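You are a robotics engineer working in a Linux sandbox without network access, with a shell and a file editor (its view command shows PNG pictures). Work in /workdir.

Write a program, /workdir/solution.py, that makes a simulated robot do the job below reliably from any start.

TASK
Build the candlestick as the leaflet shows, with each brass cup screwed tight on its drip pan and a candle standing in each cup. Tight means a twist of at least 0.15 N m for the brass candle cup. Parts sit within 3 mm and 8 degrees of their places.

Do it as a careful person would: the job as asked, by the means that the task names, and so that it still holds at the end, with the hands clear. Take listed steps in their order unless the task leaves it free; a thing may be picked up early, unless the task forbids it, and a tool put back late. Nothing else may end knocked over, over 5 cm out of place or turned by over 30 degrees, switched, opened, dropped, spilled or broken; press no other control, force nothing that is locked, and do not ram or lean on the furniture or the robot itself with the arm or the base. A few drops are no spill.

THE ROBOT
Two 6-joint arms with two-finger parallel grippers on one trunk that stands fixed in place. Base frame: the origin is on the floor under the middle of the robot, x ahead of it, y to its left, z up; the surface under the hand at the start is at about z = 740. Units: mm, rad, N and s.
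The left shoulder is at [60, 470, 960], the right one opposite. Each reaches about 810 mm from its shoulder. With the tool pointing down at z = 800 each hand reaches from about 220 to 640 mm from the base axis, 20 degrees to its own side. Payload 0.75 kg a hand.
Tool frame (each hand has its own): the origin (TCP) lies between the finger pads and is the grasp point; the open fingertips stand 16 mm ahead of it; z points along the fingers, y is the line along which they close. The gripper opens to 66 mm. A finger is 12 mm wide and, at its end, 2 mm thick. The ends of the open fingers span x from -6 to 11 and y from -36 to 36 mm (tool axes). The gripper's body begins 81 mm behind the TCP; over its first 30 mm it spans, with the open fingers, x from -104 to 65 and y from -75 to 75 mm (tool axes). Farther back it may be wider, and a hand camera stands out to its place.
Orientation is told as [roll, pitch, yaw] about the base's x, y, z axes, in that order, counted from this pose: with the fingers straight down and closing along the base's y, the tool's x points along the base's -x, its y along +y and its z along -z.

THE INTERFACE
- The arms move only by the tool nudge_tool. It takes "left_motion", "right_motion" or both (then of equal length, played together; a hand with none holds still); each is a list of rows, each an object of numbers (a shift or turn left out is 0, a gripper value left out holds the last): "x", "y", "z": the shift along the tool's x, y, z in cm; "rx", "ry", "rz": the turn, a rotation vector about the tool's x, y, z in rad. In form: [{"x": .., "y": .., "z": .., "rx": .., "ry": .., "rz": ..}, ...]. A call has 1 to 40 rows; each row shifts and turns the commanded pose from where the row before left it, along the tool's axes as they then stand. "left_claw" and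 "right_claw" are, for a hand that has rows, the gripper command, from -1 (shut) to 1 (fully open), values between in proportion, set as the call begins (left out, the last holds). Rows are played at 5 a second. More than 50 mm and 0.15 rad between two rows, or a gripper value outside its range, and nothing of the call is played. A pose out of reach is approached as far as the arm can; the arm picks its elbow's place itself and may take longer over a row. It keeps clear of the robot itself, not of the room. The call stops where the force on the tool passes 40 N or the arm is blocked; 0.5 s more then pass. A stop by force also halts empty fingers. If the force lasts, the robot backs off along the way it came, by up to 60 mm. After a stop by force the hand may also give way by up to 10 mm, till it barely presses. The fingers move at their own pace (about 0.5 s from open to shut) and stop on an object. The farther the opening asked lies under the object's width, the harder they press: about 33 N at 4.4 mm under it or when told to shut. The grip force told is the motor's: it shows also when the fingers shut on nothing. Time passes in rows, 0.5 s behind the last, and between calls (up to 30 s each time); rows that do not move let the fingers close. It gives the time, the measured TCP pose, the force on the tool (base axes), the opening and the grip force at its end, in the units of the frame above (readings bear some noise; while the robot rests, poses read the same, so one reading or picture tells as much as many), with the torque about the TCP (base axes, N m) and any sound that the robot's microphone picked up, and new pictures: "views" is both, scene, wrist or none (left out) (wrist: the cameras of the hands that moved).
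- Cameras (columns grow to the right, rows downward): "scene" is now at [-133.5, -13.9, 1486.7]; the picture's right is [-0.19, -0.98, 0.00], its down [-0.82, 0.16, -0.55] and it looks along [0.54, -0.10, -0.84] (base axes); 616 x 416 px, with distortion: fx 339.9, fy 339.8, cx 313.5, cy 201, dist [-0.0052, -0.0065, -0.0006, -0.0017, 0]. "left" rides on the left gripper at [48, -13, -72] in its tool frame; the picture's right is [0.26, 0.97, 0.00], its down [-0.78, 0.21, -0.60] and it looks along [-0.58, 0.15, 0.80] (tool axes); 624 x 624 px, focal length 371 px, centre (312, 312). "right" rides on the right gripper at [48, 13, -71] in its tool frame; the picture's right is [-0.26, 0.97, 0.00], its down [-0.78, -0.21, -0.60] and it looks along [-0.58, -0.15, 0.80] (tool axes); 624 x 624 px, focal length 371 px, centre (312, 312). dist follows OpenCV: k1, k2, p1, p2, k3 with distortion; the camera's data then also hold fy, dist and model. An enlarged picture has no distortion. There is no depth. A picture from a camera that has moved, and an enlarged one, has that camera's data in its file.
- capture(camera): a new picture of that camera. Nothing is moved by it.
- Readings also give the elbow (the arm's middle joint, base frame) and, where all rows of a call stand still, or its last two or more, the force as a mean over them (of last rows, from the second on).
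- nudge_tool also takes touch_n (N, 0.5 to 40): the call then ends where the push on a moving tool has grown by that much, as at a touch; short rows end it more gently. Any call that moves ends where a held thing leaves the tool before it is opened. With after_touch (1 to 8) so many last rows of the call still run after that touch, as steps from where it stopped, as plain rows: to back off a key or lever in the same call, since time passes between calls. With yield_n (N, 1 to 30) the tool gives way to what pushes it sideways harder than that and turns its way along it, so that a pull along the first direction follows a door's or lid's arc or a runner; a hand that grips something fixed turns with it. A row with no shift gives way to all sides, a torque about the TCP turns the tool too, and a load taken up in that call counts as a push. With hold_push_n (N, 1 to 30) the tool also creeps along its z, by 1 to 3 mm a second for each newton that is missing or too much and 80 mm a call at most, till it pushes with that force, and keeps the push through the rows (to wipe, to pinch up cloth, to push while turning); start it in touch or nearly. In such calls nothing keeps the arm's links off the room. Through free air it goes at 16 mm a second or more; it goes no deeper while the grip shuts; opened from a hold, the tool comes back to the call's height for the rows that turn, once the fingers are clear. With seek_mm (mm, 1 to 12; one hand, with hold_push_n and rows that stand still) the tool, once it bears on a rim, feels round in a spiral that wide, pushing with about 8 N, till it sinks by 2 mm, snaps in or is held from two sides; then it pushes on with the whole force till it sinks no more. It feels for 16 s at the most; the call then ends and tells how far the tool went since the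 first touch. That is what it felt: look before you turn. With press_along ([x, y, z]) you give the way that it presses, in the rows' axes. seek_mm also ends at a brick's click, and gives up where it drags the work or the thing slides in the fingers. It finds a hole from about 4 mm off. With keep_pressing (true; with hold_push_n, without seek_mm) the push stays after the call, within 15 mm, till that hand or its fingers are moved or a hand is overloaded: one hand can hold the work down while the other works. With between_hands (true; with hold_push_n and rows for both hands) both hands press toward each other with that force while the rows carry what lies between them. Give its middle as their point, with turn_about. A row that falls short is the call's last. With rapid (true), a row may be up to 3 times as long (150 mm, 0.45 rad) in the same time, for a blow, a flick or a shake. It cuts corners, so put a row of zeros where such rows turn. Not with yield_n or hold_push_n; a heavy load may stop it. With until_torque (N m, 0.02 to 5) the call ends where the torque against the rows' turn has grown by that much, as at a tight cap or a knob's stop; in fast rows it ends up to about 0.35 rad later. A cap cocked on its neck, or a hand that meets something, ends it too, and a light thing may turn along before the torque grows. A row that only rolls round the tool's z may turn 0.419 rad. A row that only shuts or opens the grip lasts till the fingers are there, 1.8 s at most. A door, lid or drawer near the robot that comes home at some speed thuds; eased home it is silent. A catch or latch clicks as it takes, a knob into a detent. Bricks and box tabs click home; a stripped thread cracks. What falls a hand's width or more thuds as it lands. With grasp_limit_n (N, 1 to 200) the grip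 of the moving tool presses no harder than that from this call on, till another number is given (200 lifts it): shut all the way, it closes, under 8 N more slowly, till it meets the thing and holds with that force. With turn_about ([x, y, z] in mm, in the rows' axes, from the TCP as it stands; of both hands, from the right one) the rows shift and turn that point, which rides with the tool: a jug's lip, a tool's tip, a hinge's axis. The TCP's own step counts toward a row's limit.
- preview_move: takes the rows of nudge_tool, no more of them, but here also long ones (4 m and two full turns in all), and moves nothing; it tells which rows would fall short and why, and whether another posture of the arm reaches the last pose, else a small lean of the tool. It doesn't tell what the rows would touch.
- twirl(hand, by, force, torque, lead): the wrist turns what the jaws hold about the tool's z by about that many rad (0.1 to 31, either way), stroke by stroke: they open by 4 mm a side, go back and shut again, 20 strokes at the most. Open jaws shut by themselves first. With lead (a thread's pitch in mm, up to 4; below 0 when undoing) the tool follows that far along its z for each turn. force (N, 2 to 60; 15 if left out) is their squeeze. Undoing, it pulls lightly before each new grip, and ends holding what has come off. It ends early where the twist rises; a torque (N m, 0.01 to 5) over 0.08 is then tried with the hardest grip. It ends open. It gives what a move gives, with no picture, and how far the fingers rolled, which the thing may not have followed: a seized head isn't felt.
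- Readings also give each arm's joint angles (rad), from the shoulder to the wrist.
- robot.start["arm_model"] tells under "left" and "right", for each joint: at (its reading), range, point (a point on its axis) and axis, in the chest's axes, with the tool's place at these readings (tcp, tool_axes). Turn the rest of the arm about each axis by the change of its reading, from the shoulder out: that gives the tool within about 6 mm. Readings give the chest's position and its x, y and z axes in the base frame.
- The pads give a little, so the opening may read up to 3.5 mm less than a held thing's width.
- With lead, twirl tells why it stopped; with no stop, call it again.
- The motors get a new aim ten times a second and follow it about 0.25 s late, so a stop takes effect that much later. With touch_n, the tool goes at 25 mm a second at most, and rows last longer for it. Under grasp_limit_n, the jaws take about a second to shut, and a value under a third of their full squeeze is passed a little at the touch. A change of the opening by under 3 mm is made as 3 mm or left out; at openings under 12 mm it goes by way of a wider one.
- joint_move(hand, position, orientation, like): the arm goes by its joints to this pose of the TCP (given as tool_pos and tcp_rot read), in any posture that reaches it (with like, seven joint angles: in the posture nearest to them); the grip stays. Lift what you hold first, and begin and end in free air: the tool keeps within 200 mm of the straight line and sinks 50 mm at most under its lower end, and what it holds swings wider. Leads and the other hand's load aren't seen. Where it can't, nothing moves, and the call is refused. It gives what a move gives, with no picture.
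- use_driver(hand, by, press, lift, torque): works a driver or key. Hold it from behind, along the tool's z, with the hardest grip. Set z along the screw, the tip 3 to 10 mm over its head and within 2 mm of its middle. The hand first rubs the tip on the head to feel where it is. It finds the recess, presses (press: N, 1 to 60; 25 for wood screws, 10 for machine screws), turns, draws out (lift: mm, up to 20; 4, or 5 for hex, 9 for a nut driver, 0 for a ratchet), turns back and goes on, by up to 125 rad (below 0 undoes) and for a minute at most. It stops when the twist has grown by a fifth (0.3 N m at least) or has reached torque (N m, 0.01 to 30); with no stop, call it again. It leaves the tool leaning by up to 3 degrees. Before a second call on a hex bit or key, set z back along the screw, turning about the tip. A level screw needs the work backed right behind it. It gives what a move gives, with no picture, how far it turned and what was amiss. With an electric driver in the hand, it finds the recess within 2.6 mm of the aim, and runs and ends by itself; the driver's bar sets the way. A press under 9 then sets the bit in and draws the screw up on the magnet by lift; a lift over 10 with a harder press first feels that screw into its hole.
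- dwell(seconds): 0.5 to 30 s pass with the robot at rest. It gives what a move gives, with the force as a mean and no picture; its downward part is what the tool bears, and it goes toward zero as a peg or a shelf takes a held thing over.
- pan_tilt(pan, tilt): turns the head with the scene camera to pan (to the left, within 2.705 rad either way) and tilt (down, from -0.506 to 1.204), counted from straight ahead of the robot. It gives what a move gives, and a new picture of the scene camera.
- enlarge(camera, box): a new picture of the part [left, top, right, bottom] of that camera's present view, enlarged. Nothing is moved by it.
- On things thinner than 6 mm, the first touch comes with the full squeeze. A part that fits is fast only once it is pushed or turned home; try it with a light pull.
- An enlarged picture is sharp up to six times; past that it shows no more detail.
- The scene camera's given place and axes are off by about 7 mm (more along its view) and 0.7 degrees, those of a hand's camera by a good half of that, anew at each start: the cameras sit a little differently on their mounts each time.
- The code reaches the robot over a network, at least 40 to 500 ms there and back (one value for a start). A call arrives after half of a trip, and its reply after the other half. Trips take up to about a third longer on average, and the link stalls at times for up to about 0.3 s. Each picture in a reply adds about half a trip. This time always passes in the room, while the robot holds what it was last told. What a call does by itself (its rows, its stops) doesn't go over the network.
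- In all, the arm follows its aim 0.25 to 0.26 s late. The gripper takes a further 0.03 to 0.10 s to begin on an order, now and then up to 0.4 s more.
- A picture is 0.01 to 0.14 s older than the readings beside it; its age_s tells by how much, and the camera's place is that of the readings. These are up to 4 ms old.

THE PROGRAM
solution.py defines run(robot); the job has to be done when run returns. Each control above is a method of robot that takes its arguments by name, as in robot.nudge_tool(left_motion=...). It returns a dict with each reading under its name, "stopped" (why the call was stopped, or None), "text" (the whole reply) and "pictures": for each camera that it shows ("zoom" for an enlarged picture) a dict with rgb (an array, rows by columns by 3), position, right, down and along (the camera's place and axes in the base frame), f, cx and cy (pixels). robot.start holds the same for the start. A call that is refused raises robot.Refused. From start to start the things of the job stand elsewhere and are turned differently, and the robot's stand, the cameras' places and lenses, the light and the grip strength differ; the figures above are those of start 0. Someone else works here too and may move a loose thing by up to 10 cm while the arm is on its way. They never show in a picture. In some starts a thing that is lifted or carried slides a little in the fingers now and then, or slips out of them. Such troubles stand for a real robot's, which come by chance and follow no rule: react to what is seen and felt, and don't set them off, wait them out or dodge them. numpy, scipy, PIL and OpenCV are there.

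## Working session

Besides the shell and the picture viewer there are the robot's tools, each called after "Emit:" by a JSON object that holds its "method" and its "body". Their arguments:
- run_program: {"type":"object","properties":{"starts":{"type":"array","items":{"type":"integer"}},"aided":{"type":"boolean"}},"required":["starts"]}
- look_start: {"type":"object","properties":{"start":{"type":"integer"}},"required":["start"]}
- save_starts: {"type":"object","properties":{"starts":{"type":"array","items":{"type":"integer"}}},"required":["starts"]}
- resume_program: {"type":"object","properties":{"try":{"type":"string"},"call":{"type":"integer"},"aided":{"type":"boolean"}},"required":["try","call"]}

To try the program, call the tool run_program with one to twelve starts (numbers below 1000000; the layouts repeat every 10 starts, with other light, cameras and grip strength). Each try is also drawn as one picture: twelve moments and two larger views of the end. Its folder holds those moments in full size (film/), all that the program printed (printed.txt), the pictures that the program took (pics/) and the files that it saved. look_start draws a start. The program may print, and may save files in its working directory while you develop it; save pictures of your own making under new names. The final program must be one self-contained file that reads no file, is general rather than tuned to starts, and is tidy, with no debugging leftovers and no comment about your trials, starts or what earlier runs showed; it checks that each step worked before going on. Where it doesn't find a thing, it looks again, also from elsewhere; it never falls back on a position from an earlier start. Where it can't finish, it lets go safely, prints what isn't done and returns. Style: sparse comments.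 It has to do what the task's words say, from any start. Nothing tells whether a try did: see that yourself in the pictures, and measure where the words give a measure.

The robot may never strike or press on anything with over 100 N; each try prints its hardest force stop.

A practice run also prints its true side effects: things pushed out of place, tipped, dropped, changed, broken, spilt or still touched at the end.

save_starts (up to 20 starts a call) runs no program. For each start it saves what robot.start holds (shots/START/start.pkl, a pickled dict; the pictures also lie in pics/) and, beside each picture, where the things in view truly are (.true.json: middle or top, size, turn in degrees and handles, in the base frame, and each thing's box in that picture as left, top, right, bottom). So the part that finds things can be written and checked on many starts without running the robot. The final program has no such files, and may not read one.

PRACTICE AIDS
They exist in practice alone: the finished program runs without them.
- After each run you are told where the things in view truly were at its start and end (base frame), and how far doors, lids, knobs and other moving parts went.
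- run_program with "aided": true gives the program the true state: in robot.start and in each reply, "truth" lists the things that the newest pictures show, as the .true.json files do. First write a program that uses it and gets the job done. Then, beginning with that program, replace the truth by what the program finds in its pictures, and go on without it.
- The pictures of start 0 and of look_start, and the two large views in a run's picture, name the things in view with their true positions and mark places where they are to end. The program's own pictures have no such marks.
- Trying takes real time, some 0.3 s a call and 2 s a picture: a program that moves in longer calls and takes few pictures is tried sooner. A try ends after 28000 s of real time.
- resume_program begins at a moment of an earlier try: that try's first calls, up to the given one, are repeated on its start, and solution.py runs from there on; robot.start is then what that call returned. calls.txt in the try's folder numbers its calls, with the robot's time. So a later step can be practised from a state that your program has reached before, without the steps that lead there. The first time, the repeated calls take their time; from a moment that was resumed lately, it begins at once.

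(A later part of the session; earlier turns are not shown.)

```bash
cd /workdir; cat dev/a_core.py dev/b_arm.py dev/g_hand.py
```

```text
"""Builds the candlestick: foot, ball, long arm, spacer, short arm, pans, cups, candles."""
from collections import namedtuple
from functools import lru_cache

import cv2
import numpy as np
from scipy.interpolate import CubicSpline
from scipy.optimize import least_squares
from scipy.spatial import cKDTree
from scipy.spatial.transform import Rotation

TABLE = 740.0
UP = np.array([0.0, 0.0, 1.0])
HANDS = ("left", "right")


# ---------------------------------------------------------------- geometry

def rot_x(a):
    c, s = np.cos(a), np.sin(a)
    return np.array([[1, 0, 0], [0, c, -s], [0, s, c]])


def rot_y(a):
    c, s = np.cos(a), np.sin(a)
    return np.array([[c, 0, s], [0, 1, 0], [-s, 0, c]])


def rot_z(a):
    c, s = np.cos(a), np.sin(a)
    return np.array([[c, -s, 0], [s, c, 0], [0, 0, 1]])


def rot_exp(w):
    return cv2.Rodrigues(np.asarray(w, float))[0]


def rot_log(R):
    return Rotation.from_matrix(R).as_rotvec()


def frame(p=(0, 0, 0), R=None):
    T = np.eye(4)
    T[:3, 3] = p
    if R is not None:
        T[:3, :3] = R
    return T


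def inv(T):
    return frame(-T[:3, :3].T @ T[:3, 3], T[:3, :3].T)


def apply(T, X):
    return np.asarray(X, float) @ T[:3, :3].T + T[:3, 3]


def twist(v):
    return frame(v[:3], rot_exp(v[3:]))


def untwist(T):
    return np.r_[T[:3, 3], rot_log(T[:3, :3])]


def shifted(T, d):
    return frame(T[:3, 3] + d, T[:3, :3])


def blend(A, B, s):
    w = rot_log(A[:3, :3].T @ B[:3, :3])
    return frame(A[:3, 3] + s * (B[:3, 3] - A[:3, 3]), A[:3, :3] @ rot_exp(s * w))


def norm(v):
    return float(np.linalg.norm(v))


def unit(v):
    return np.asarray(v, float) / max(norm(v), 1e-9)


def wrap(a, period=2 * np.pi):
    return (a + period / 2) % period - period / 2


def heading(v):
    return float(np.arctan2(v[1], v[0]))


def flat(az):
    return np.array([np.cos(az), np.sin(az), 0.0])


# ---------------------------------------------------------------- kinematics

SHOULDER = {"left": np.array([60.0, 470.0, 960.0]), "right": np.array([60.0, -470.0, 960.0])}
UPPER, FORE, WRIST = 305.9, 300.0, 200.0
ELBOW_OFFSET = 0.1974
DOWNWARD = np.diag([-1.0, 1.0, -1.0])
FLANGE = rot_y(np.pi / 2)
LOWEST = np.array([-2.6, -2.9, 0.22, -2.5, 0.22, -2.9])
HIGHEST = np.array([2.6, -0.17, 2.75, 2.5, 2.1, 2.9])
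STRENGTH, STRAIN_PER_MM = 1.1, 0.0014


def turns(axis, angles):
    """Rotation matrices about one coordinate axis, for an array of angles."""
    i, j = (axis + 1) % 3, (axis + 2) % 3
    R = np.zeros(np.shape(angles) + (3, 3))
    R[..., axis, axis] = 1
    R[..., i, i] = R[..., j, j] = np.cos(angles)
    R[..., j, i] = np.sin(angles)
    R[..., i, j] = -R[..., j, i]
    return R


def frames(p, R):
    T = np.zeros(np.broadcast_shapes(np.shape(p)[:-1], np.shape(R)[:-2]) + (4, 4))
    T[..., :3, :3], T[..., :3, 3], T[..., 3, 3] = R, p, 1
    return T


def links(hand, q):
    """Elbow, wrist centre and tool frame for joint angles (swing, upper arm, elbow, roll, pitch, roll)."""
    swing = turns(2, q[..., 0])
    elbow = SHOULDER[hand] + UPPER * (swing @ turns(1, q[..., 1]))[..., 0]
    fore = swing @ turns(1, q[..., 1] + q[..., 2])
    wrist = elbow + FORE * fore[..., 0]
    R = fore @ turns(0, q[..., 3]) @ turns(1, q[..., 4]) @ turns(0, q[..., 5]) @ FLANGE
    return elbow, wrist, frames(wrist + WRIST * R[..., 2], R)


def forward(hand, q):
    return links(hand, q)[2]


def backward(hand, T):
    """Joint angles for tool frames; out of reach the elbow comes out straight."""
    w = T[..., :3, 3] - WRIST * T[..., :3, 2] - SHOULDER[hand]
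    far = np.linalg.norm(w, axis=-1)
    d = np.clip(far, 50, UPPER + FORE - 1e-3)
    swing = np.arctan2(w[..., 1], w[..., 0])
    upper = -np.arcsin(w[..., 2] / far) - np.arccos((UPPER ** 2 + d ** 2 - FORE ** 2) / (2 * UPPER * d))
    bend = np.arccos((d ** 2 - UPPER ** 2 - FORE ** 2) / (2 * UPPER * FORE))
    M = turns(1, -upper - bend) @ turns(2, -swing) @ T[..., :3, :3] @ FLANGE.T
    return np.stack([swing, upper, bend, np.arctan2(M[..., 1, 0], -M[..., 2, 0]),
                     np.arccos(np.clip(M[..., 0, 0], -1, 1)), np.arctan2(M[..., 0, 1], M[..., 0, 2])], -1)


def leeway(q):
    """Distance to the nearest joint limit; below zero the posture is not used."""
    return np.minimum(q - LOWEST, HIGHEST - q).min(-1)


def strain(q, mass):
    """The moment of the arm and its load on the shoulder, in kg m."""
    fore = q[..., 1] + q[..., 2]
    outward = np.cos(fore) * np.cos(q[..., 4]) - np.sin(fore) * np.sin(q[..., 4]) * np.cos(q[..., 3])
    return (0.601 + 0.306 * mass) * np.cos(q[..., 1]) + (0.353 + 0.3 * mass) * np.cos(fore) + (0.058 + 0.205 * mass) * outward


def read_pose(reply, hand):
    return frame(reply[hand + "_tool_pos"], Rotation.from_euler("xyz", reply[hand + "_tcp_rot"]).as_matrix() @ DOWNWARD)

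# ---------------------------------------------------------------- moving a hand

class Trouble(Exception):
    """A step did not go as planned."""


SLACK = variances(0.3, 0.3, 0.3, 0.0012, 0.0012, 0.0012)


class Hand:
    """Plays joint paths as rows, with the joints' friction fed forward."""

    def __init__(self, robot, belief, name):
        self.robot, self.name, self.held, self.strength = robot, name, None, STRENGTH
        self.linkage = Linkage(belief, name)
        self.flange = Node(belief, self.linkage, frame((2.7, 0, 0)), variances(1.5, 1.5, 1.5, 0.005, 0.005, 0.005))
        self.tool = Node(belief, self.flange, np.eye(4), SLACK)
        self.command = read_pose(robot.start, name)
        mount = inv(self.command @ self.flange.local) @ View.of(robot.start["pictures"][name]).T
        self.camera = Node(belief, self.tool, mount, variances(5, 5, 7, 0.006, 0.006, 0.006))
        self.side, self.trim, self.opening = np.zeros(6), np.zeros(6), 66.0
        self.read(robot.start)

    def read(self, reply):
        self.reply, self.width = reply, reply[self.name + "_gripper_width"]
        q = backward(self.name, read_pose(reply, self.name))
        self.tool.forget(np.exp(-norm(q - self.q) / 0.6), SLACK)
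        self.linkage.q = q

    @property
    def q(self):
        return self.linkage.q

    @property
    def T(self):
        return self.tool.T

    def pose(self, q):
        return self.linkage.pose(q) @ self.flange.local @ self.tool.local

    def solve(self, T):
        return self.linkage.solve(T @ inv(self.flange.local @ self.tool.local))

    def posture(self, T, near=None):
        """Joint angles for the tool frame; at the joints' limits the tool leans rather than miss its place."""
        q = self.solve(T)
        if leeway(q) > -0.09 and (near is None or np.abs(q - near).max() < 0.5):
            return q
        near = np.clip(q, LOWEST, HIGHEST) if near is None else near
        miss = lambda u: np.r_[untwist(inv(T) @ self.pose(u)) * (1, 1, 1, 60, 60, 60), 6 * (u - near)]
        return least_squares(miss, near, bounds=(np.minimum(LOWEST - 0.09, near - 1e-6), np.maximum(HIGHEST + 0.09, near + 1e-6))).x

    def lead(self, q, side):
        """How far the command has to lead each joint while it goes up (side 1) or down (side 0)."""
        reach = UPPER * np.cos(q[1]) + FORE * np.cos(q[1] + q[2])
        leads = np.array([[-2.3, -3 - 0.085 * reach, -13.5, -2.5, -4, -3], [2.3, 1.5, 1.5, 2.5, 1, 3]]) / 1000
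        return leads[0] + side * (leads[1] - leads[0]) + self.trim

    def timed(self, path, pace):
        """The joint path cut into rows, eased at both ends."""
        path = np.vstack([self.q] + list(path))
        dense = np.vstack([np.linspace(a, b, int(np.abs(b - a).max() / 0.05) + 2) for a, b in zip(path, path[1:])])
        T = forward(self.name, dense)
        turn = np.linalg.norm(np.diff(T[:, :3, :3], axis=0), axis=(1, 2)) / np.sqrt(2)
        effort = np.maximum(np.linalg.norm(np.diff(T[:, :3, 3], axis=0), axis=1) / 42, turn / 0.135)
        effort = np.maximum(effort, np.abs(np.diff(dense, axis=0)).max(1) / 0.17) / pace
        if self.held:
            reserve = np.maximum(self.strength + 0.04 - strain(dense[1:], self.held.kind.mass), 0.03)
            effort = np.maximum(effort, -2 * np.diff(dense[:, 1]) / reserve)
        total = np.r_[0, np.cumsum(effort + 1e-9)]
        steps = np.ones(int(total[-1] + 0.8) + 1)
        steps[0] *= 0.6
        steps[-1] *= 0.3
        at = np.cumsum(steps) * total[-1] / steps.sum()
        return np.stack([np.interp(at, total, dense[:, j]) for j in range(6)], 1)

    def rows_to(self, T):
        move = untwist(inv(self.command) @ T)
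        count, rows, start = int(max(norm(move[:3]) / 49, norm(move[3:]) / 0.148)) + 1, [], self.command
        for k in range(1, count + 1):
            following = blend(start, T, k / count)
            d = untwist(inv(self.command) @ following) * [0.1, 0.1, 0.1, 1, 1, 1]
            rows.append(dict(zip(("x", "y", "z", "rx", "ry", "rz"), map(float, d))))
            self.command = following
        return rows

    def play(self, rows, opening=None, look=False, **options):
        self.opening = self.opening if opening is None else float(np.clip(opening, 0, 66))
        for first in range(0, len(rows), 40):
            views = {"views": "wrist"} if look and first + 40 >= len(rows) else {}
            self.read(self.robot.nudge_tool(**{self.name + "_motion": rows[first:first + 40],
                                               self.name + "_claw": self.opening / 33 - 1}, **views, **options))
            if self.reply["stopped"]:
                self.command = read_pose(self.reply, self.name)
                break
        return self.reply["stopped"]

    def follow(self, path, pace=1.0, opening=None, look=False, free=True):
        """Goes through the joint path; in free air, what is missed at its end trims the leads."""
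        u, last, moved, rows = backward(self.name, self.command), self.q, np.zeros(6, bool), []
        for q in self.timed(path, pace):
            going = np.abs(q - last) > 4e-4
            self.side, last = np.where(going, q > last, self.side), np.where(going, q, last)
            moved |= going
            rows += self.rows_to(forward(self.name, np.where(moved, q + self.lead(q, self.side), u)))
        stopped = self.play(rows + [{"z": 0.0}] * (2 if look else 1), opening, look)
        miss = q - self.q
        if stopped:
            raise Trouble("the %s hand was stopped: %s" % (self.name, stopped))
        if free:
            self.trim += moved * np.clip(miss, -0.03, 0.03)

    def line(self, q, B):
        """Joint path of a straight move of the tool, from the posture q."""
        A, path = self.pose(q), [q]
        count = int(max(norm(B[:3, 3] - A[:3, 3]) / 12, norm(rot_log(A[:3, :3].T @ B[:3, :3])) / 0.08)) + 1
        for k in range(1, count + 1):
            path.append(self.posture(blend(A, B, k / count), path[-1]))
        return np.array(path[1:])

    def go(self, T, pace=0.5, **options):
        path = self.line(self.q, T)
        if norm((self.pose(path[-1]) - T)[:3, 3]) > 15:
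            raise Trouble("a move is beyond the %s hand's reach" % self.name)
        self.follow(path, pace, **options)

    def grip(self, opening, look=False):
        self.play([{"z": 0.0}] * 3, opening, look)
        return self.width

    def ease(self):
        """Takes back the part of the command that presses on something."""
        self.play(self.rows_to(forward(self.name, self.q + self.lead(self.q, self.side))) + [{"z": 0.0}])

    def step(self, dq, look=False):
        """A short move of the joints, on top of the present command; a shoulder that is to rest is held amid its friction."""
        side = np.where(np.abs(dq) > 3e-4, dq > 0, np.r_[self.side[0], 0.5, self.side[2:]])
        u = backward(self.name, self.command) + dq + self.lead(self.q, side) - self.lead(self.q, self.side)
        if side[1] > self.side[1]:
            u[1] = min(u[1], self.q[1] + dq[1] + 0.008)
        self.side = side
        start, end = self.command, forward(self.name, u)
        rows = self.rows_to(blend(start, end, 0.6)) + self.rows_to(end)
        if self.play(rows + [{"z": 0.0}], look=look):
            raise Trouble("the %s hand was stopped: %s" % (self.name, self.reply["stopped"]))

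    def descent(self, point, down, sideways):
        """The joint step that lowers a point of the tool and shifts it; the big joints are not reversed for a little."""
        dq = self.posture(shifted(self.T, -down * UP), self.q) - self.q
        J = ((self.pose(self.q + 1e-5 * np.eye(6)) - self.T) @ np.r_[point, 1])[:, :3].T / 1e-5
        weights = np.array([0.2, 0, 0, 1, 1, 0])
        for j in (1, 2):
            if (dq[j] > 0) != self.side[j] and abs(J[2, j] * dq[j]) < 0.45 * down:
                dq[3 - j] += np.clip(dq[j] * J[2, j] / J[2, 3 - j], -0.005, 0.005)
                dq[j] = 0
                break
        miss, J = sideways[:2] - J[:2] @ dq, J[:2] * weights
        return dq + np.clip(J.T @ np.linalg.solve(J @ J.T + 100 * np.eye(2), miss) * weights, -0.02, 0.02)

    def sink(self, point, target, stride=3.5, within=None, give=8.0):
        """Lowers a point of the tool to the target in short steps, steering if `within` is given; false if it is held up."""
        lag = 0.0
        for _ in range(int(1.3 * (apply(self.T, point) - target)[2] / stride) + 5):
            miss = target - apply(self.T, point)
            if miss[2] > -0.8 and (within is None or norm(miss[:2]) < within):
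                break
            down = -miss[2] / np.ceil((-miss[2] - 0.79) / stride) if miss[2] <= -0.8 else 0.0
            self.step(self.descent(point, down, miss * (0.8 if within else 0)))
            lag = max(0.0, 0.85 * lag + down + (apply(self.T, point) - target)[2] + miss[2])
            if lag > give:
                return False
        return True

    def roll(self, angle, pace=1.0, rest=0, **options):
        """Turns the last joint alone."""
        count = int(abs(angle) / (0.41 * pace)) + 1
        self.command = self.command @ frame(R=rot_z(angle))
        self.side[5] = angle > 0
        self.play([{"rz": float(angle / count)}] * count + [{"z": 0.0}] * rest, **options)

    def felt_twist(self):
        return -float(np.dot(self.reply[self.name + "_wrist_torque"], read_pose(self.reply, self.name)[:3, 2]))
```

```bash
cd /workdir; cat dev/h_plan.py dev/i_eyes.py
```

```text
# ---------------------------------------------------------------- room around the gripper

# Boxes in the tool frame: x from, x to, half width (for the fingers: beyond their inner face), z from, z to, whether it widens backwards.
FINGERS = np.array([(-5, 5, 1.5, -40, 16, 1), (-31, 21, 32, -80, -40, 0)])
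BODY = np.array([(-33, 30, 76, -106, -78, 0), (-108, -30, 28, -140, -95, 0), (26, 64, 30, -100, -64, 0), (-42, 42, 42, -245, -100, 0)])
PLATFORM_FRONT, PLATFORM_TOP = 160.0, 845.0
NOTHING = np.zeros((0, 4))


def box_gap(G, boxes, spheres):
    """For each tool frame, the least distance between the boxes and the spheres."""
    low, high = G[:, :3, 3].min(0) - (260, 260, 90), G[:, :3, 3].max(0) + (260, 260, 300)
    spheres = spheres[((spheres[:, :3] > low) & (spheres[:, :3] < high)).all(1)].astype(np.float32)
    if not len(spheres):
        return np.full(len(G), 99.0)
    G = G.astype(np.float32)
    x, y, z = (G[:, :3, :3].transpose(0, 2, 1) @ (spheres[:, :3].T - G[:, :3, 3:])).transpose(1, 0, 2)
    y, least = np.abs(y), np.float32(1e6)
    for x0, x1, half, z0, z1, widens in boxes.astype(np.float32):
        level = np.clip(z, z0, z1)
        if widens:
            x0, x1, half = x0 - 0.346 * (z1 - level), x1 + 0.209 * (z1 - level), half + 0.407 * (z1 - level)
        least = np.minimum(least, ((x - np.clip(x, x0, x1)) ** 2 + np.maximum(y - half, 0) ** 2) * (1 - 0.14 * widens) + (z - level) ** 2)
    return (np.sqrt(least) - spheres[:, 3]).min(1).astype(float)


def room(hand, q, opening, spheres, between=NOTHING, load=NOTHING):
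    """Least clearance at each posture; `between` may lie between the fingers, `load` rides in the tool frame."""
    G = hand.pose(q)
    boxes = np.vstack([FINGERS + (0, 0, opening / 2, 0, 0, 0), BODY])
    X = G[:, :3, :3] @ np.vstack([grid(b[:2], (-b[2], b[2]), b[3:5]) for b in boxes[1:]]).T + G[:, :3, 3:]
    gaps = [box_gap(G, boxes, spheres), box_gap(G, BODY, between), 1.5 * (X[:, 2].min(1) - TABLE),
            np.maximum(X[:, 0] - PLATFORM_FRONT, X[:, 2] - PLATFORM_TOP).min(1)]
    elbow, wrist, _ = links(hand.name, q + hand.linkage.bias[:6])
    tall = np.vstack([spheres, between])
    tall = tall[tall[:, 2] + tall[:, 3] > min(wrist[:, 2].min(), elbow[:, 2].min()) - 80]
    if len(tall):
        along, offset = (elbow - wrist)[:, None] / FORE, tall[:, :3] - wrist[:, None]
        offset = offset - along * np.clip((offset * along).sum(2, keepdims=True), 0, FORE)
        gaps.append((np.linalg.norm(offset, axis=2) - tall[:, 3] - 45).min(1))
    if len(load):
        for_each = [np.c_[apply(T, load[:, :3]), load[:, 3]] for T in G]
        gaps.append([min(gap(L, spheres[np.abs(spheres[:, :3] - L[0, :3]).max(1) < 190]), (L[:, 2] - L[:, 3]).min() - TABLE + 8) for L in for_each])
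    return np.min(gaps, 0)


def raised(hand, T, level):
    """The tool frame lifted to that height, and drawn in where the arm is too short."""
    T = shifted(T, UP * max(level - T[2, 3], 0))
    w = T[:3, 3] - WRIST * T[:3, 2] - SHOULDER[hand.name]
    excess = norm(w[:2]) - np.sqrt(max(592 ** 2 - w[2] ** 2, 1e4))
    return shifted(T, -max(excess, 0) * unit(w * (1, 1, 0))) if T[2, 3] <= level + 1 else T


def route(hand, goal, opening, spheres, load=NOTHING):
    """The lowest joint path to the goal that keeps clear of the spheres."""
    start, end, best = hand.T, hand.posture(goal), (-1e9, None)
    for level in (0, 835, 865, 900, 940, 990, 1050, 1110):
        if 0 < level < min(start[2, 3], goal[2, 3]) + 5:
            continue
        up = hand.line(hand.q, raised(hand, start, level)) if level else [hand.q]
        down = hand.line(end, raised(hand, goal, level))[::-1] if level else [end]
        path = np.vstack([hand.q, up, np.linspace(up[-1], down[0], int(np.abs(up[-1] - down[0]).max() / 0.035) + 2), down, end])
        X = hand.pose(path)[:, :3, 3]
        gaps = room(hand, path, opening, spheres, load=load)
        needed = np.minimum.reduce([np.full(len(X), 20.0), gaps[0] - 2 + 0.25 * np.linalg.norm(X - X[0], axis=1),
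                                    gaps[-1] - 2 + 0.25 * np.linalg.norm(X - X[-1], axis=1)])
        spare = min((gaps - needed).min(), 200 * (leeway(path).min() - min(leeway(path[[0, -1]]).min(), 0) + 0.06))
        if spare >= 0:
            return path
        best = max(best, (spare, path), key=lambda b: b[0])
    if best[0] < -9:
        raise Trouble("no free way for the %s hand" % hand.name)
    return best[1]


class Ground:
    """Where the table is bare, and spheres over whatever else stands on it, from the scene camera's view."""
    STEP = 14.0

    def __init__(self, view, colours, bodies):
        covered = view.silhouette(bodies)
        bare = cv2.morphologyEx(colours.bare.astype(np.uint8), cv2.MORPH_OPEN, np.ones((3, 3), np.uint8))
        _, labels, sizes, _ = cv2.connectedComponentsWithStats(bare, connectivity=4)
        self.top = np.zeros_like(bare)
        cv2.fillConvexPoly(self.top, cv2.convexHull(cv2.findNonZero(np.uint8(labels == 1 + sizes[1:, 4].argmax()))), 1)
        near = cv2.dilate(covered, np.ones((7, 7), np.uint8)) | cv2.dilate(covered, np.ones((41, 41), np.uint8)) & ~colours.coloured
        inner = cv2.erode(self.top, np.ones((13, 13), np.uint8)) > 0
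        clutter = (near == 0) & (bare == 0) & (inner | colours.coloured & (colours.light > 0.6))
        rims = cv2.morphologyEx(np.log(colours.light + 0.1), cv2.MORPH_GRADIENT, np.ones((3, 3), np.uint8)) > 0.12
        rims &= (cv2.erode(self.top, np.ones((21, 21), np.uint8)) > 0) & (cv2.dilate(covered, np.ones((61, 61), np.uint8)) == 0)
        rims &= cv2.dilate(np.uint8(clutter & (colours.coloured | (colours.light < 0.3))), np.ones((15, 15), np.uint8)) == 0
        clutter |= cv2.morphologyEx(np.uint8(rims), cv2.MORPH_CLOSE, np.ones((45, 45), np.uint8)) > 0
        clutter = cv2.morphologyEx(np.uint8(clutter), cv2.MORPH_OPEN, np.ones((5, 5), np.uint8))
        self.clutter = cv2.morphologyEx(clutter, cv2.MORPH_CLOSE, np.ones((9, 9), np.uint8))
        self.view = View(self.top[..., None], view.f, *view.c, view.T)
        self.cells = np.stack(np.meshgrid(*[np.arange(a, b, self.STEP) for a, b in BENCH.T], [TABLE], indexing="ij"), -1)[:, :, 0]
        self.refresh(view.T)

    def marked(self, mask, X):
        uv = np.clip(np.round(self.view.project(X)).astype(int), 0, (self.view.w - 1, self.view.h - 1))
        return mask[uv[..., 1], uv[..., 0]] > 0

    def refresh(self, camera):
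        self.view.T = camera
        above = self.cells[:, :, None] + UP * np.array([2, 8, 14, 21, 28, 35])[:, None]
        height = 7 * np.cumprod(self.marked(self.clutter, above), 2).sum(2)
        self.spheres = balls(self.cells[height > 0] + UP * (height[height > 0, None] - 7), 7)

    def block(self, X):
        cv2.circle(self.clutter, tuple(int(c) for c in self.view.project(X * (1, 1, 0) + UP * (TABLE + 5))), 22, 1, -1)

    def carries(self, X, radius):
        rim = X[..., None, :] * (1, 1, 0) + ring(radius, TABLE, 12)
        return (self.marked(self.top, rim) & on_bench(rim)).all(-1)


# ---------------------------------------------------------------- grasps

Grasp = namedtuple("Grasp", "G height width opening mass")


class Grasps:
    """Tool frames in the part's own frame; grasps of one family differ only by a turn that leaves the part the same."""

    def __init__(self, kind, spins, leans, heights, ahead, width, margin, roll=0.0):
        self.width, self.opening, self.mass = width, min(width + margin, 66), kind.mass
        table = grid(spins, sorted({s * lean for lean in leans for s in (1, -1)}), heights)
        R = turns(2, np.radians(table[:, 0])) @ turns(1, np.radians(table[:, 1])) @ DOWNWARD @ rot_z(roll)
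        G = frames(UP * table[:, 2:] - ahead * R[..., 2], R)
        clear = box_gap(G, BODY, kind.spheres) > 5
        self.G, self.table = G[clear], table[clear]

    def __getitem__(self, i):
        return Grasp(self.G[i], self.table[i, 2], self.width, self.opening, self.mass)

    @lru_cache(None)
    def families(self, symmetry):
        keys = np.c_[self.table[:, 0] % (360 / symmetry) if symmetry else 0 * self.table[:, 0], self.table[:, 1:]]
        return np.unique(keys, axis=0, return_inverse=True)[1].ravel()


@lru_cache(None)
def grasp_sets(kind, rest):
    """The usual grasps, then those for far or cramped places."""
    height, ahead, width, spins = kind.grip
    if kind is FOOT:
        return [Grasps(kind, spins, (20, 28, 36, 44, 50), (60, 75, 90), ahead, width, 26)]
    if rest == UPRIGHT:
        fine = np.arange(0, 360, 7.5) if len(spins) > 8 else np.add.outer(spins, (-7, 0, 7)).ravel()
        heights = (height, height + {CANDLE: 8, CUP: 4, SPACER: 5}.get(kind, 0))
        return [Grasps(kind, spins, (0, 10, 20, 28, 36, 44, 50, 56), [height], ahead, width, 17),
                Grasps(kind, fine, (0, 6, 12, 18, 24, 29) + tuple(range(33, 61, 3)), set(heights), ahead, width, 10)]
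    if rest == UPSIDE_DOWN:
        return [Grasps(kind, spins, (124, 130, 136), [kind.height / 2], ahead, width, 17)]
    spins, ahead = spins if kind.symmetry == 2 else ROUND, max(ahead, 21.3 - kind.side)
    sets = [Grasps(kind, spins, (44, 50, 56, 62, 75, 90, 105, 120), [height], ahead, width, 17),
            Grasps(kind, spins, range(48, 140, 6), (0.7 * height, height, 1.17 * height), ahead, width, 9)]
    if kind in (CUP, SPACER):
        sets.append(Grasps(kind, range(0, 360, 6), [90], [kind.height / 2], ahead, kind.height, 12, np.pi / 2))
    return sets


def rate(hand, G, grasp, spheres, hover, between=NOTHING, wanted=True, lenience=0.0, lifting=True):
    """Cost of working at each tool frame, coming from `hover` away; infinite where it can't be done."""
    cost = np.full(len(G), np.inf)
    tilt = np.arccos(np.clip(-G[:, 2, 2], -1, 1))
    tips = G[:, 2, 3] - TABLE - np.abs(G[:, 2, :3]) @ (5, grasp.opening / 2, 16) + 2 * lenience
    index = np.flatnonzero(wanted & (tilt < 1.1 + lenience) & (np.abs(G[:, 2, 1]) < 0.2 + 0.05 * lenience) & (tips > 1))
    G, tilt = G[index], tilt[index]
    q, above = hand.solve(G), hand.solve(frames(G[:, :3, 3] + np.broadcast_to(hover, (len(cost), 3))[index], G[:, :3, :3]))
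    spare, excess = np.minimum(leeway(q), leeway(above)) + 0.012 * lenience, lifting * strain(q, grasp.mass) - hand.strength
    ok = (spare > 0) & (np.abs(q - above).max(1) < 0.8 + lenience) & (excess < 0)
    if ok.any():
        gaps = room(hand, np.vstack([q[ok], above[ok]]), grasp.opening, spheres, between).reshape(2, -1).min(0) + 2 * lenience
        glance = np.arccos(np.clip(0.58 * G[ok, 2, 0] - 0.8 * G[ok, 2, 2], -1, 1))
        cost[index[ok]] = np.where(gaps > min(0.26 * (grasp.opening - grasp.width), 4.5), (tilt[ok] / 0.7) ** 2 + 0.04 / (spare[ok] + 0.03)
                                   + 2 * np.maximum(glance - 0.65, 0) ** 2 + (10 / np.maximum(gaps, 2)) ** 1.5
                                   + 30 * np.maximum(excess[ok] + 0.05, 0), np.inf)
    return cost


def overload(hand, G, grasp):
    """How much nearer to the shoulder the part should be, for the arm to lift it with ease."""
    excess = strain(hand.solve(G), grasp.mass) - hand.strength
    return np.where(excess > -0.025, (excess + 0.05) / STRAIN_PER_MM, 0)


def best_pair(first, second, families):
    """The cheapest two grasps of one family: their cost and their indices."""
    least = np.full(families.max() + 1, np.inf)
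    np.minimum.at(least, families, second)
    i = (first + least[families]).argmin()
    return first[i] + least[families[i]], i, np.where(families == families[i], second, np.inf).argmin()

# ---------------------------------------------------------------- keeping track of the parts

class Eyes:
    """Holds the belief about the parts and feeds it from the cameras."""

    def __init__(self, robot):
        self.robot, self.belief = robot, Belief()
        self.hands = [Hand(robot, self.belief, name) for name in HANDS]
        self.parts = [Part(self.belief, kind) for kind in KINDS for _ in range(kind.count)]
        self.slots = make_slots()
        self.foot = self.slots[0].part = self.parts[0]
        self.top_cup = self.slots[-6]
        self.scene = self.ground = None
        self.missed, self.doubtful, self.begun = [], False, False

    def of_kind(self, kind):
        return [p for p in self.parts if p.kind is kind]

    def lost(self):
        return [p for p in self.parts if not p.known and p.kind.grip]

    def lose(self, part, how):
        part.known = False
        self.missed.append((part.kind, part.T))
        raise Trouble("the %s %s" % (part.kind.name, how))

    def obstacles(self, *but):
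        return np.vstack([self.ground.spheres] + [p.spheres for p in self.parts if p.known and p not in but])

    def bodies(self, viewer, *but):
        camera = inv(viewer.T)
        bodies = [(p.kind.shape, camera @ p.T) for p in self.parts if p.known and p not in but]
        for hand in self.hands:
            if viewer is hand.camera:
                bodies += [(blades(hand.width), camera @ hand.T), (roots(hand.width), camera @ hand.T)]
        return [(shape, T) for shape, T in bodies if shape.stuff == BLACK or apply(T, shape.middle)[2] > 10]

    def overview(self):
        """The whole work area, stitched from enlarged pictures of the scene camera."""
        if self.scene is None:
            self.wide = View.of(self.robot.pan_tilt(pan=0.0, tilt=0.88)["pictures"]["scene"])
            self.scene = Node(self.belief, None, self.wide.T, variances(8, 8, 14, 0.014, 0.014, 0.014))
        wide, pics = self.wide, []
        for near, far in ((BENCH[0, 0] - 15, 470), (440, BENCH[1, 0] + 50)):
            uv = wide.project([(x, y, TABLE) for x in (near, far) for y in BENCH[:, 1]])
            low, high = np.maximum(uv.min(0), 0), np.minimum(uv.max(0), (wide.w, wide.h))
            edges = np.linspace(low[0], high[0], 4)
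            for left, right in zip(edges, edges[1:]):
                box = [max(int(left) - 3, 0), int(low[1]), min(int(right) + 3, wide.w), int(high[1])]
                pics.append(self.robot.enlarge(camera="scene", box=box)["pictures"]["zoom"])
        view = View.stitched(pics, 1100)
        view.T = self.scene.T
        return view

    def map_ground(self, view, colours):
        leaflet = self.parts[-1]
        self.wide.T = self.scene.T
        leaflet.lay(leaflet_in(self.wide), 10, 0.02)
        self.measure(view, self.scene, leaflet, least=0.3)
        self.ground = Ground(view, colours, self.bodies(self.scene))

    def picture(self, hand):
        pic = hand.reply.get("pictures", {}).pop(hand.name, None) or self.robot.capture(camera=hand.name)["pictures"][hand.name]
        view = View.of(pic)
        view.T = hand.camera.T
        return view

    def adopt(self, view, viewer, anyhow=False, region=BENCH, colours=None):
        """Looks in the picture for the parts whose place is not known, resting as usual or anyhow."""
        lost = self.lost() + [p for p in self.of_kind(RACK) if not (p.known or anyhow)]
        wanted = {p.kind: (sum(o.kind is p.kind for o in lost), rests_of(p.kind, anyhow)) for p in lost}
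        fingers = [b for b in self.bodies(viewer) if b[0].stuff == BLACK]
        phantoms = [(kind, T) for kind, T in self.missed if sum(k is kind and norm((F - T)[:3, 3]) < 8 for k, F in self.missed) == 2]
        known = [(p.kind, p.T) for p in self.parts if p.known and (self.foot.known or not p.mounted)]
        cluttered = lambda X: self.begun and self.ground.marked(self.ground.clutter, X)
        for sighting in detect(view, wanted, known + phantoms, fingers, region, colours, cluttered) if lost else ():
            part = next(p for p in self.of_kind(sighting.kind) if not p.known)
            part.lay(sighting.T, 40, 0.3)
            part.turn_known, part.vague = False, anyhow and viewer is self.scene
            self.belief.fuse(viewer, part, sighting.fit, model_noise(view, part.kind.shape, sighting.fit.T))
        view.T = viewer.T

    def blur(self, view, shape, T, S):
        """How far off in pixels the outline may be, as a whole and at its ends."""
        sight = T[:3, :3].T @ apply(T, shape.middle)
        J = (np.eye(3) - np.outer(unit(sight), unit(sight))) @ np.c_[np.eye(3), np.cross(np.eye(3), shape.middle).T]
        ends = shape.radius * np.sqrt(np.trace(S[3:, 3:]) + unit(sight) @ S[:3, :3] @ unit(sight) / norm(sight) ** 2)
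        return np.sqrt(np.linalg.eigvalsh(J @ S @ J.T)[-1]) * view.f / norm(sight), ends * view.f / norm(sight)

    def measure(self, view, viewer, part, doubt=None, least=0.5, starts=(np.eye(4),)):
        """Fits the part where it is expected, give or take `doubt`; tells the fit, and believes a good one."""
        shape = part.kind.shape
        T, _, S = self.belief.between(viewer, part)
        hiding = overlapping(view, shape, T, self.bodies(viewer, part))
        noise, extra = model_noise(view, shape, T), np.zeros((6, 6)) if doubt is None else doubt
        whole, ends = self.blur(view, shape, T, S + extra)
        reach = float(np.clip(3 + ends, 4, 9))
        fitted = lambda start, cov: fit_edges(view, [(shape, np.eye(4))], start, np.linalg.inv(cov + noise), hiding,
                                              min(3 * whole, 70) if whole > 1.7 else 0, (reach, 0.7 * reach, 3, 2))
        fit = max((fitted(T @ F, S + extra) for F in starts), key=lambda f: f.share)
        if part.kind.symmetry == 4 and not part.mounted and view.f > 1.6 * norm(T[:3, 3]):
            bare = part is self.foot and self.slots[2].part is None
            turn = post_turn(view, fit.T, hiding) if bare and fit.share >= least else None
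            if turn is not None and abs(turn) > 0.17 and part.parent is None:
                part.turn(turn + untwist(inv(T) @ fit.T)[5])
                extra = extra + variances(0, 0, 0, 0, 0, 0.06)
                fit = fitted(fit.T @ frame(R=rot_z(turn)), S + extra)
            elif turn is None and (not part.turn_known if bare else part is not self.foot and fit.share < 0.9):
                loose = extra + variances(0, 0, 0, 0, 0, 0.2)
                turned = max((fitted(T @ frame(R=rot_z(a)), S + loose) for a in (0, 0.26, -0.26, 0.52, -0.52, 0.78)), key=lambda f: f.share)
                if bare or turned.share > fit.share + 0.06:
                    fit, extra = turned, loose
            part.turn_known |= fit.share >= least
        if fit.share >= least and fit.count >= 18:
            part.loosen(extra)
            fit.believed = self.belief.fuse(viewer, part, fit, noise, 40)
        view.T = viewer.T
        return fit

    def in_view(self, view, farthest):
        camera, seen = inv(view.T), []
        for p in self.parts:
            P = apply(camera, p.middle)
            if p.known and p.kind is not LEAFLET and P[2] > 20 and norm(P) < farthest + p.kind.shape.radius:
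                if view.inside(view.pixel(P), -0.5 * p.kind.shape.radius * view.f / P[2]):
                    seen.append((norm(P) - p.kind.shape.radius, p))
        return [p for _, p in sorted(seen, key=lambda s: s[0])]

    def orient(self, view, viewer):
        """Puts the camera right by all loose parts at once, while its own place is too vague for single fits."""
        parts = [p for p in self.in_view(view, 520) if p.parent is None]
        if not parts:
            return
        anchor = min(parts, key=lambda p: norm(view.project(p.middle) - view.c))
        T, _, S = self.belief.between(viewer, anchor)
        whole, _ = self.blur(view, anchor.kind.shape, T, S)
        if whole > 7 and len(parts) > 2:
            group = [(p.kind.shape, inv(anchor.T) @ p.T) for p in parts]
            fingers = [b for b in self.bodies(viewer) if b[0].stuff == BLACK]
            fit = max((fit_edges(view, group, frame(R=rot_z(roll)) @ T, np.linalg.inv(S + variances(2, 2, 2, 0.01, 0.01, 0.01)), fingers,
                                 min(3 * whole, 75), (14, 10, 7, 5, 4, 3)) for roll in (0, -0.05, 0.05)), key=lambda f: f.count)
            if fit.share > 0.25:
                self.belief.fuse(viewer, anchor, fit, variances(2, 2, 2, 0.008, 0.008, 0.008))
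                view.T = viewer.T

    def look(self, hand, *sought):
        """Updates what the hand's camera sees; true if all the sought parts are found."""
        view = self.picture(hand)
        self.orient(view, hand.camera)
        others = [p for p in self.in_view(view, 380) if p not in sought and p is not hand.held][:7]
        fits = {p: self.measure(view, hand.camera, p, least=0.5 if p in sought else 0.6) for p in list(sought) + others}
        for part in sought:
            for shift, turn in ((2, 0.06), (6, 0.2)):
                if not fits[part].believed or fits[part].share < 0.7:
                    rocks = part.kind is CUP and rest_of(part.T) == LYING
                    lean, rise = (turn, shift) if part.parent else (turn, shift / 3) if rocks else (0.003, 0.2)
                    doubt = in_own_axes(part.local, (shift, shift, rise, lean, lean, turn))
                    tips = (0, -0.08, 0.08, -0.18, 0.18) if part is hand.held else (0,)
                    starts = [inv(part.local) @ frame(R=rot_y(tip)) @ part.local for tip in tips]
                    again = self.measure(view, hand.camera, part, doubt, max(0.55, fits[part].share + 0.1), starts)
                    fits[part] = again if again.believed else fits[part]
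        self.view, self.fits = view, fits
        return all(fits[p].believed for p in sought)

    def look_for(self, hand, part):
        """Looks at a part on the table; where it is not as expected, or was seen only from afar, it is sought afresh."""
        seen = self.look(hand, part)
        if (not seen or part.vague) and not (part is self.foot and self.slots[1].part):
            before, X = part.T, part.middle
            part.known = False
            self.adopt(self.view, hand.camera, True, np.clip([X[:2] - 140, X[:2] + 140], *BENCH))
            if seen and not part.known:
                part.known = True
            elif part.known and part is self.foot:
                self.keep_turn(before)
            seen, part.vague = part.known, False
        return seen

    def keep_turn(self, T):
        """Of the foot's four like turns, takes the one nearest to T."""
        quarter = np.pi / 2 * np.round(heading(self.foot.T[:3, :3].T @ T[:3, 0]) / (np.pi / 2))
        if quarter and self.foot.known:
            self.foot.lay(self.foot.T @ frame(R=rot_z(quarter)), 2.0, 0.05)

    def find_candlestick(self, view, colours):
        """Looks for the foot with all that is on it as one thing, within a quarter turn of where it was."""
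        base = frame(self.foot.T[:3, 3], rot_z(np.pi / 2))
        built = [(slot.kind, inv(base) @ slot.planned(self.foot.T)) for slot in self.slots if slot.part]
        shape = Shape([(apply(T, kind.shape.V[a:b]), stuff) for kind, T in built for a, b, stuff in kind.shape.pieces])
        whole = Kind("candlestick", shape, [spheres_at(*b) for b in built], 2, None)
        for sighting in detect(view, {whole: (1, [UPRIGHT])}, [], (), base[:2, 3] + [[-130], [130]], colours):
            move = untwist(inv(base) @ sighting.T)
            if norm(move[:2]) > 4 or abs(move[5]) > 0.04:
                self.foot.lay(sighting.T @ inv(base) @ self.foot.T, 3.0, 0.03)
                for slot in self.slots[1:5]:
                    if slot.done:
                        slot.mount(slot.part)

    def check_fingers(self, hand, view):
        """Finds where the camera sits on the hand from the fingers' outline."""
        T = inv(hand.camera.local)
        fit = max((fit_edges(view, [(blades(hand.width), np.eye(4))], shifted(T, (0, 0, dz)), spread(8, 8, 8, 0.005, 0.005, 0.005),
                             [(roots(hand.width), shifted(T, (0, 0, dz)))], 40, (16, 10, 6, 4, 3, 2)) for dz in (-10, -3, 4, 11)),
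                  key=lambda f: f.share)
        good = fit.share > 0.75 and self.belief.fuse(hand.camera, hand.tool, fit, variances(0.2, 0.2, 0.3, 0.002, 0.002, 0.002))
        view.T = hand.camera.T
        return good
```

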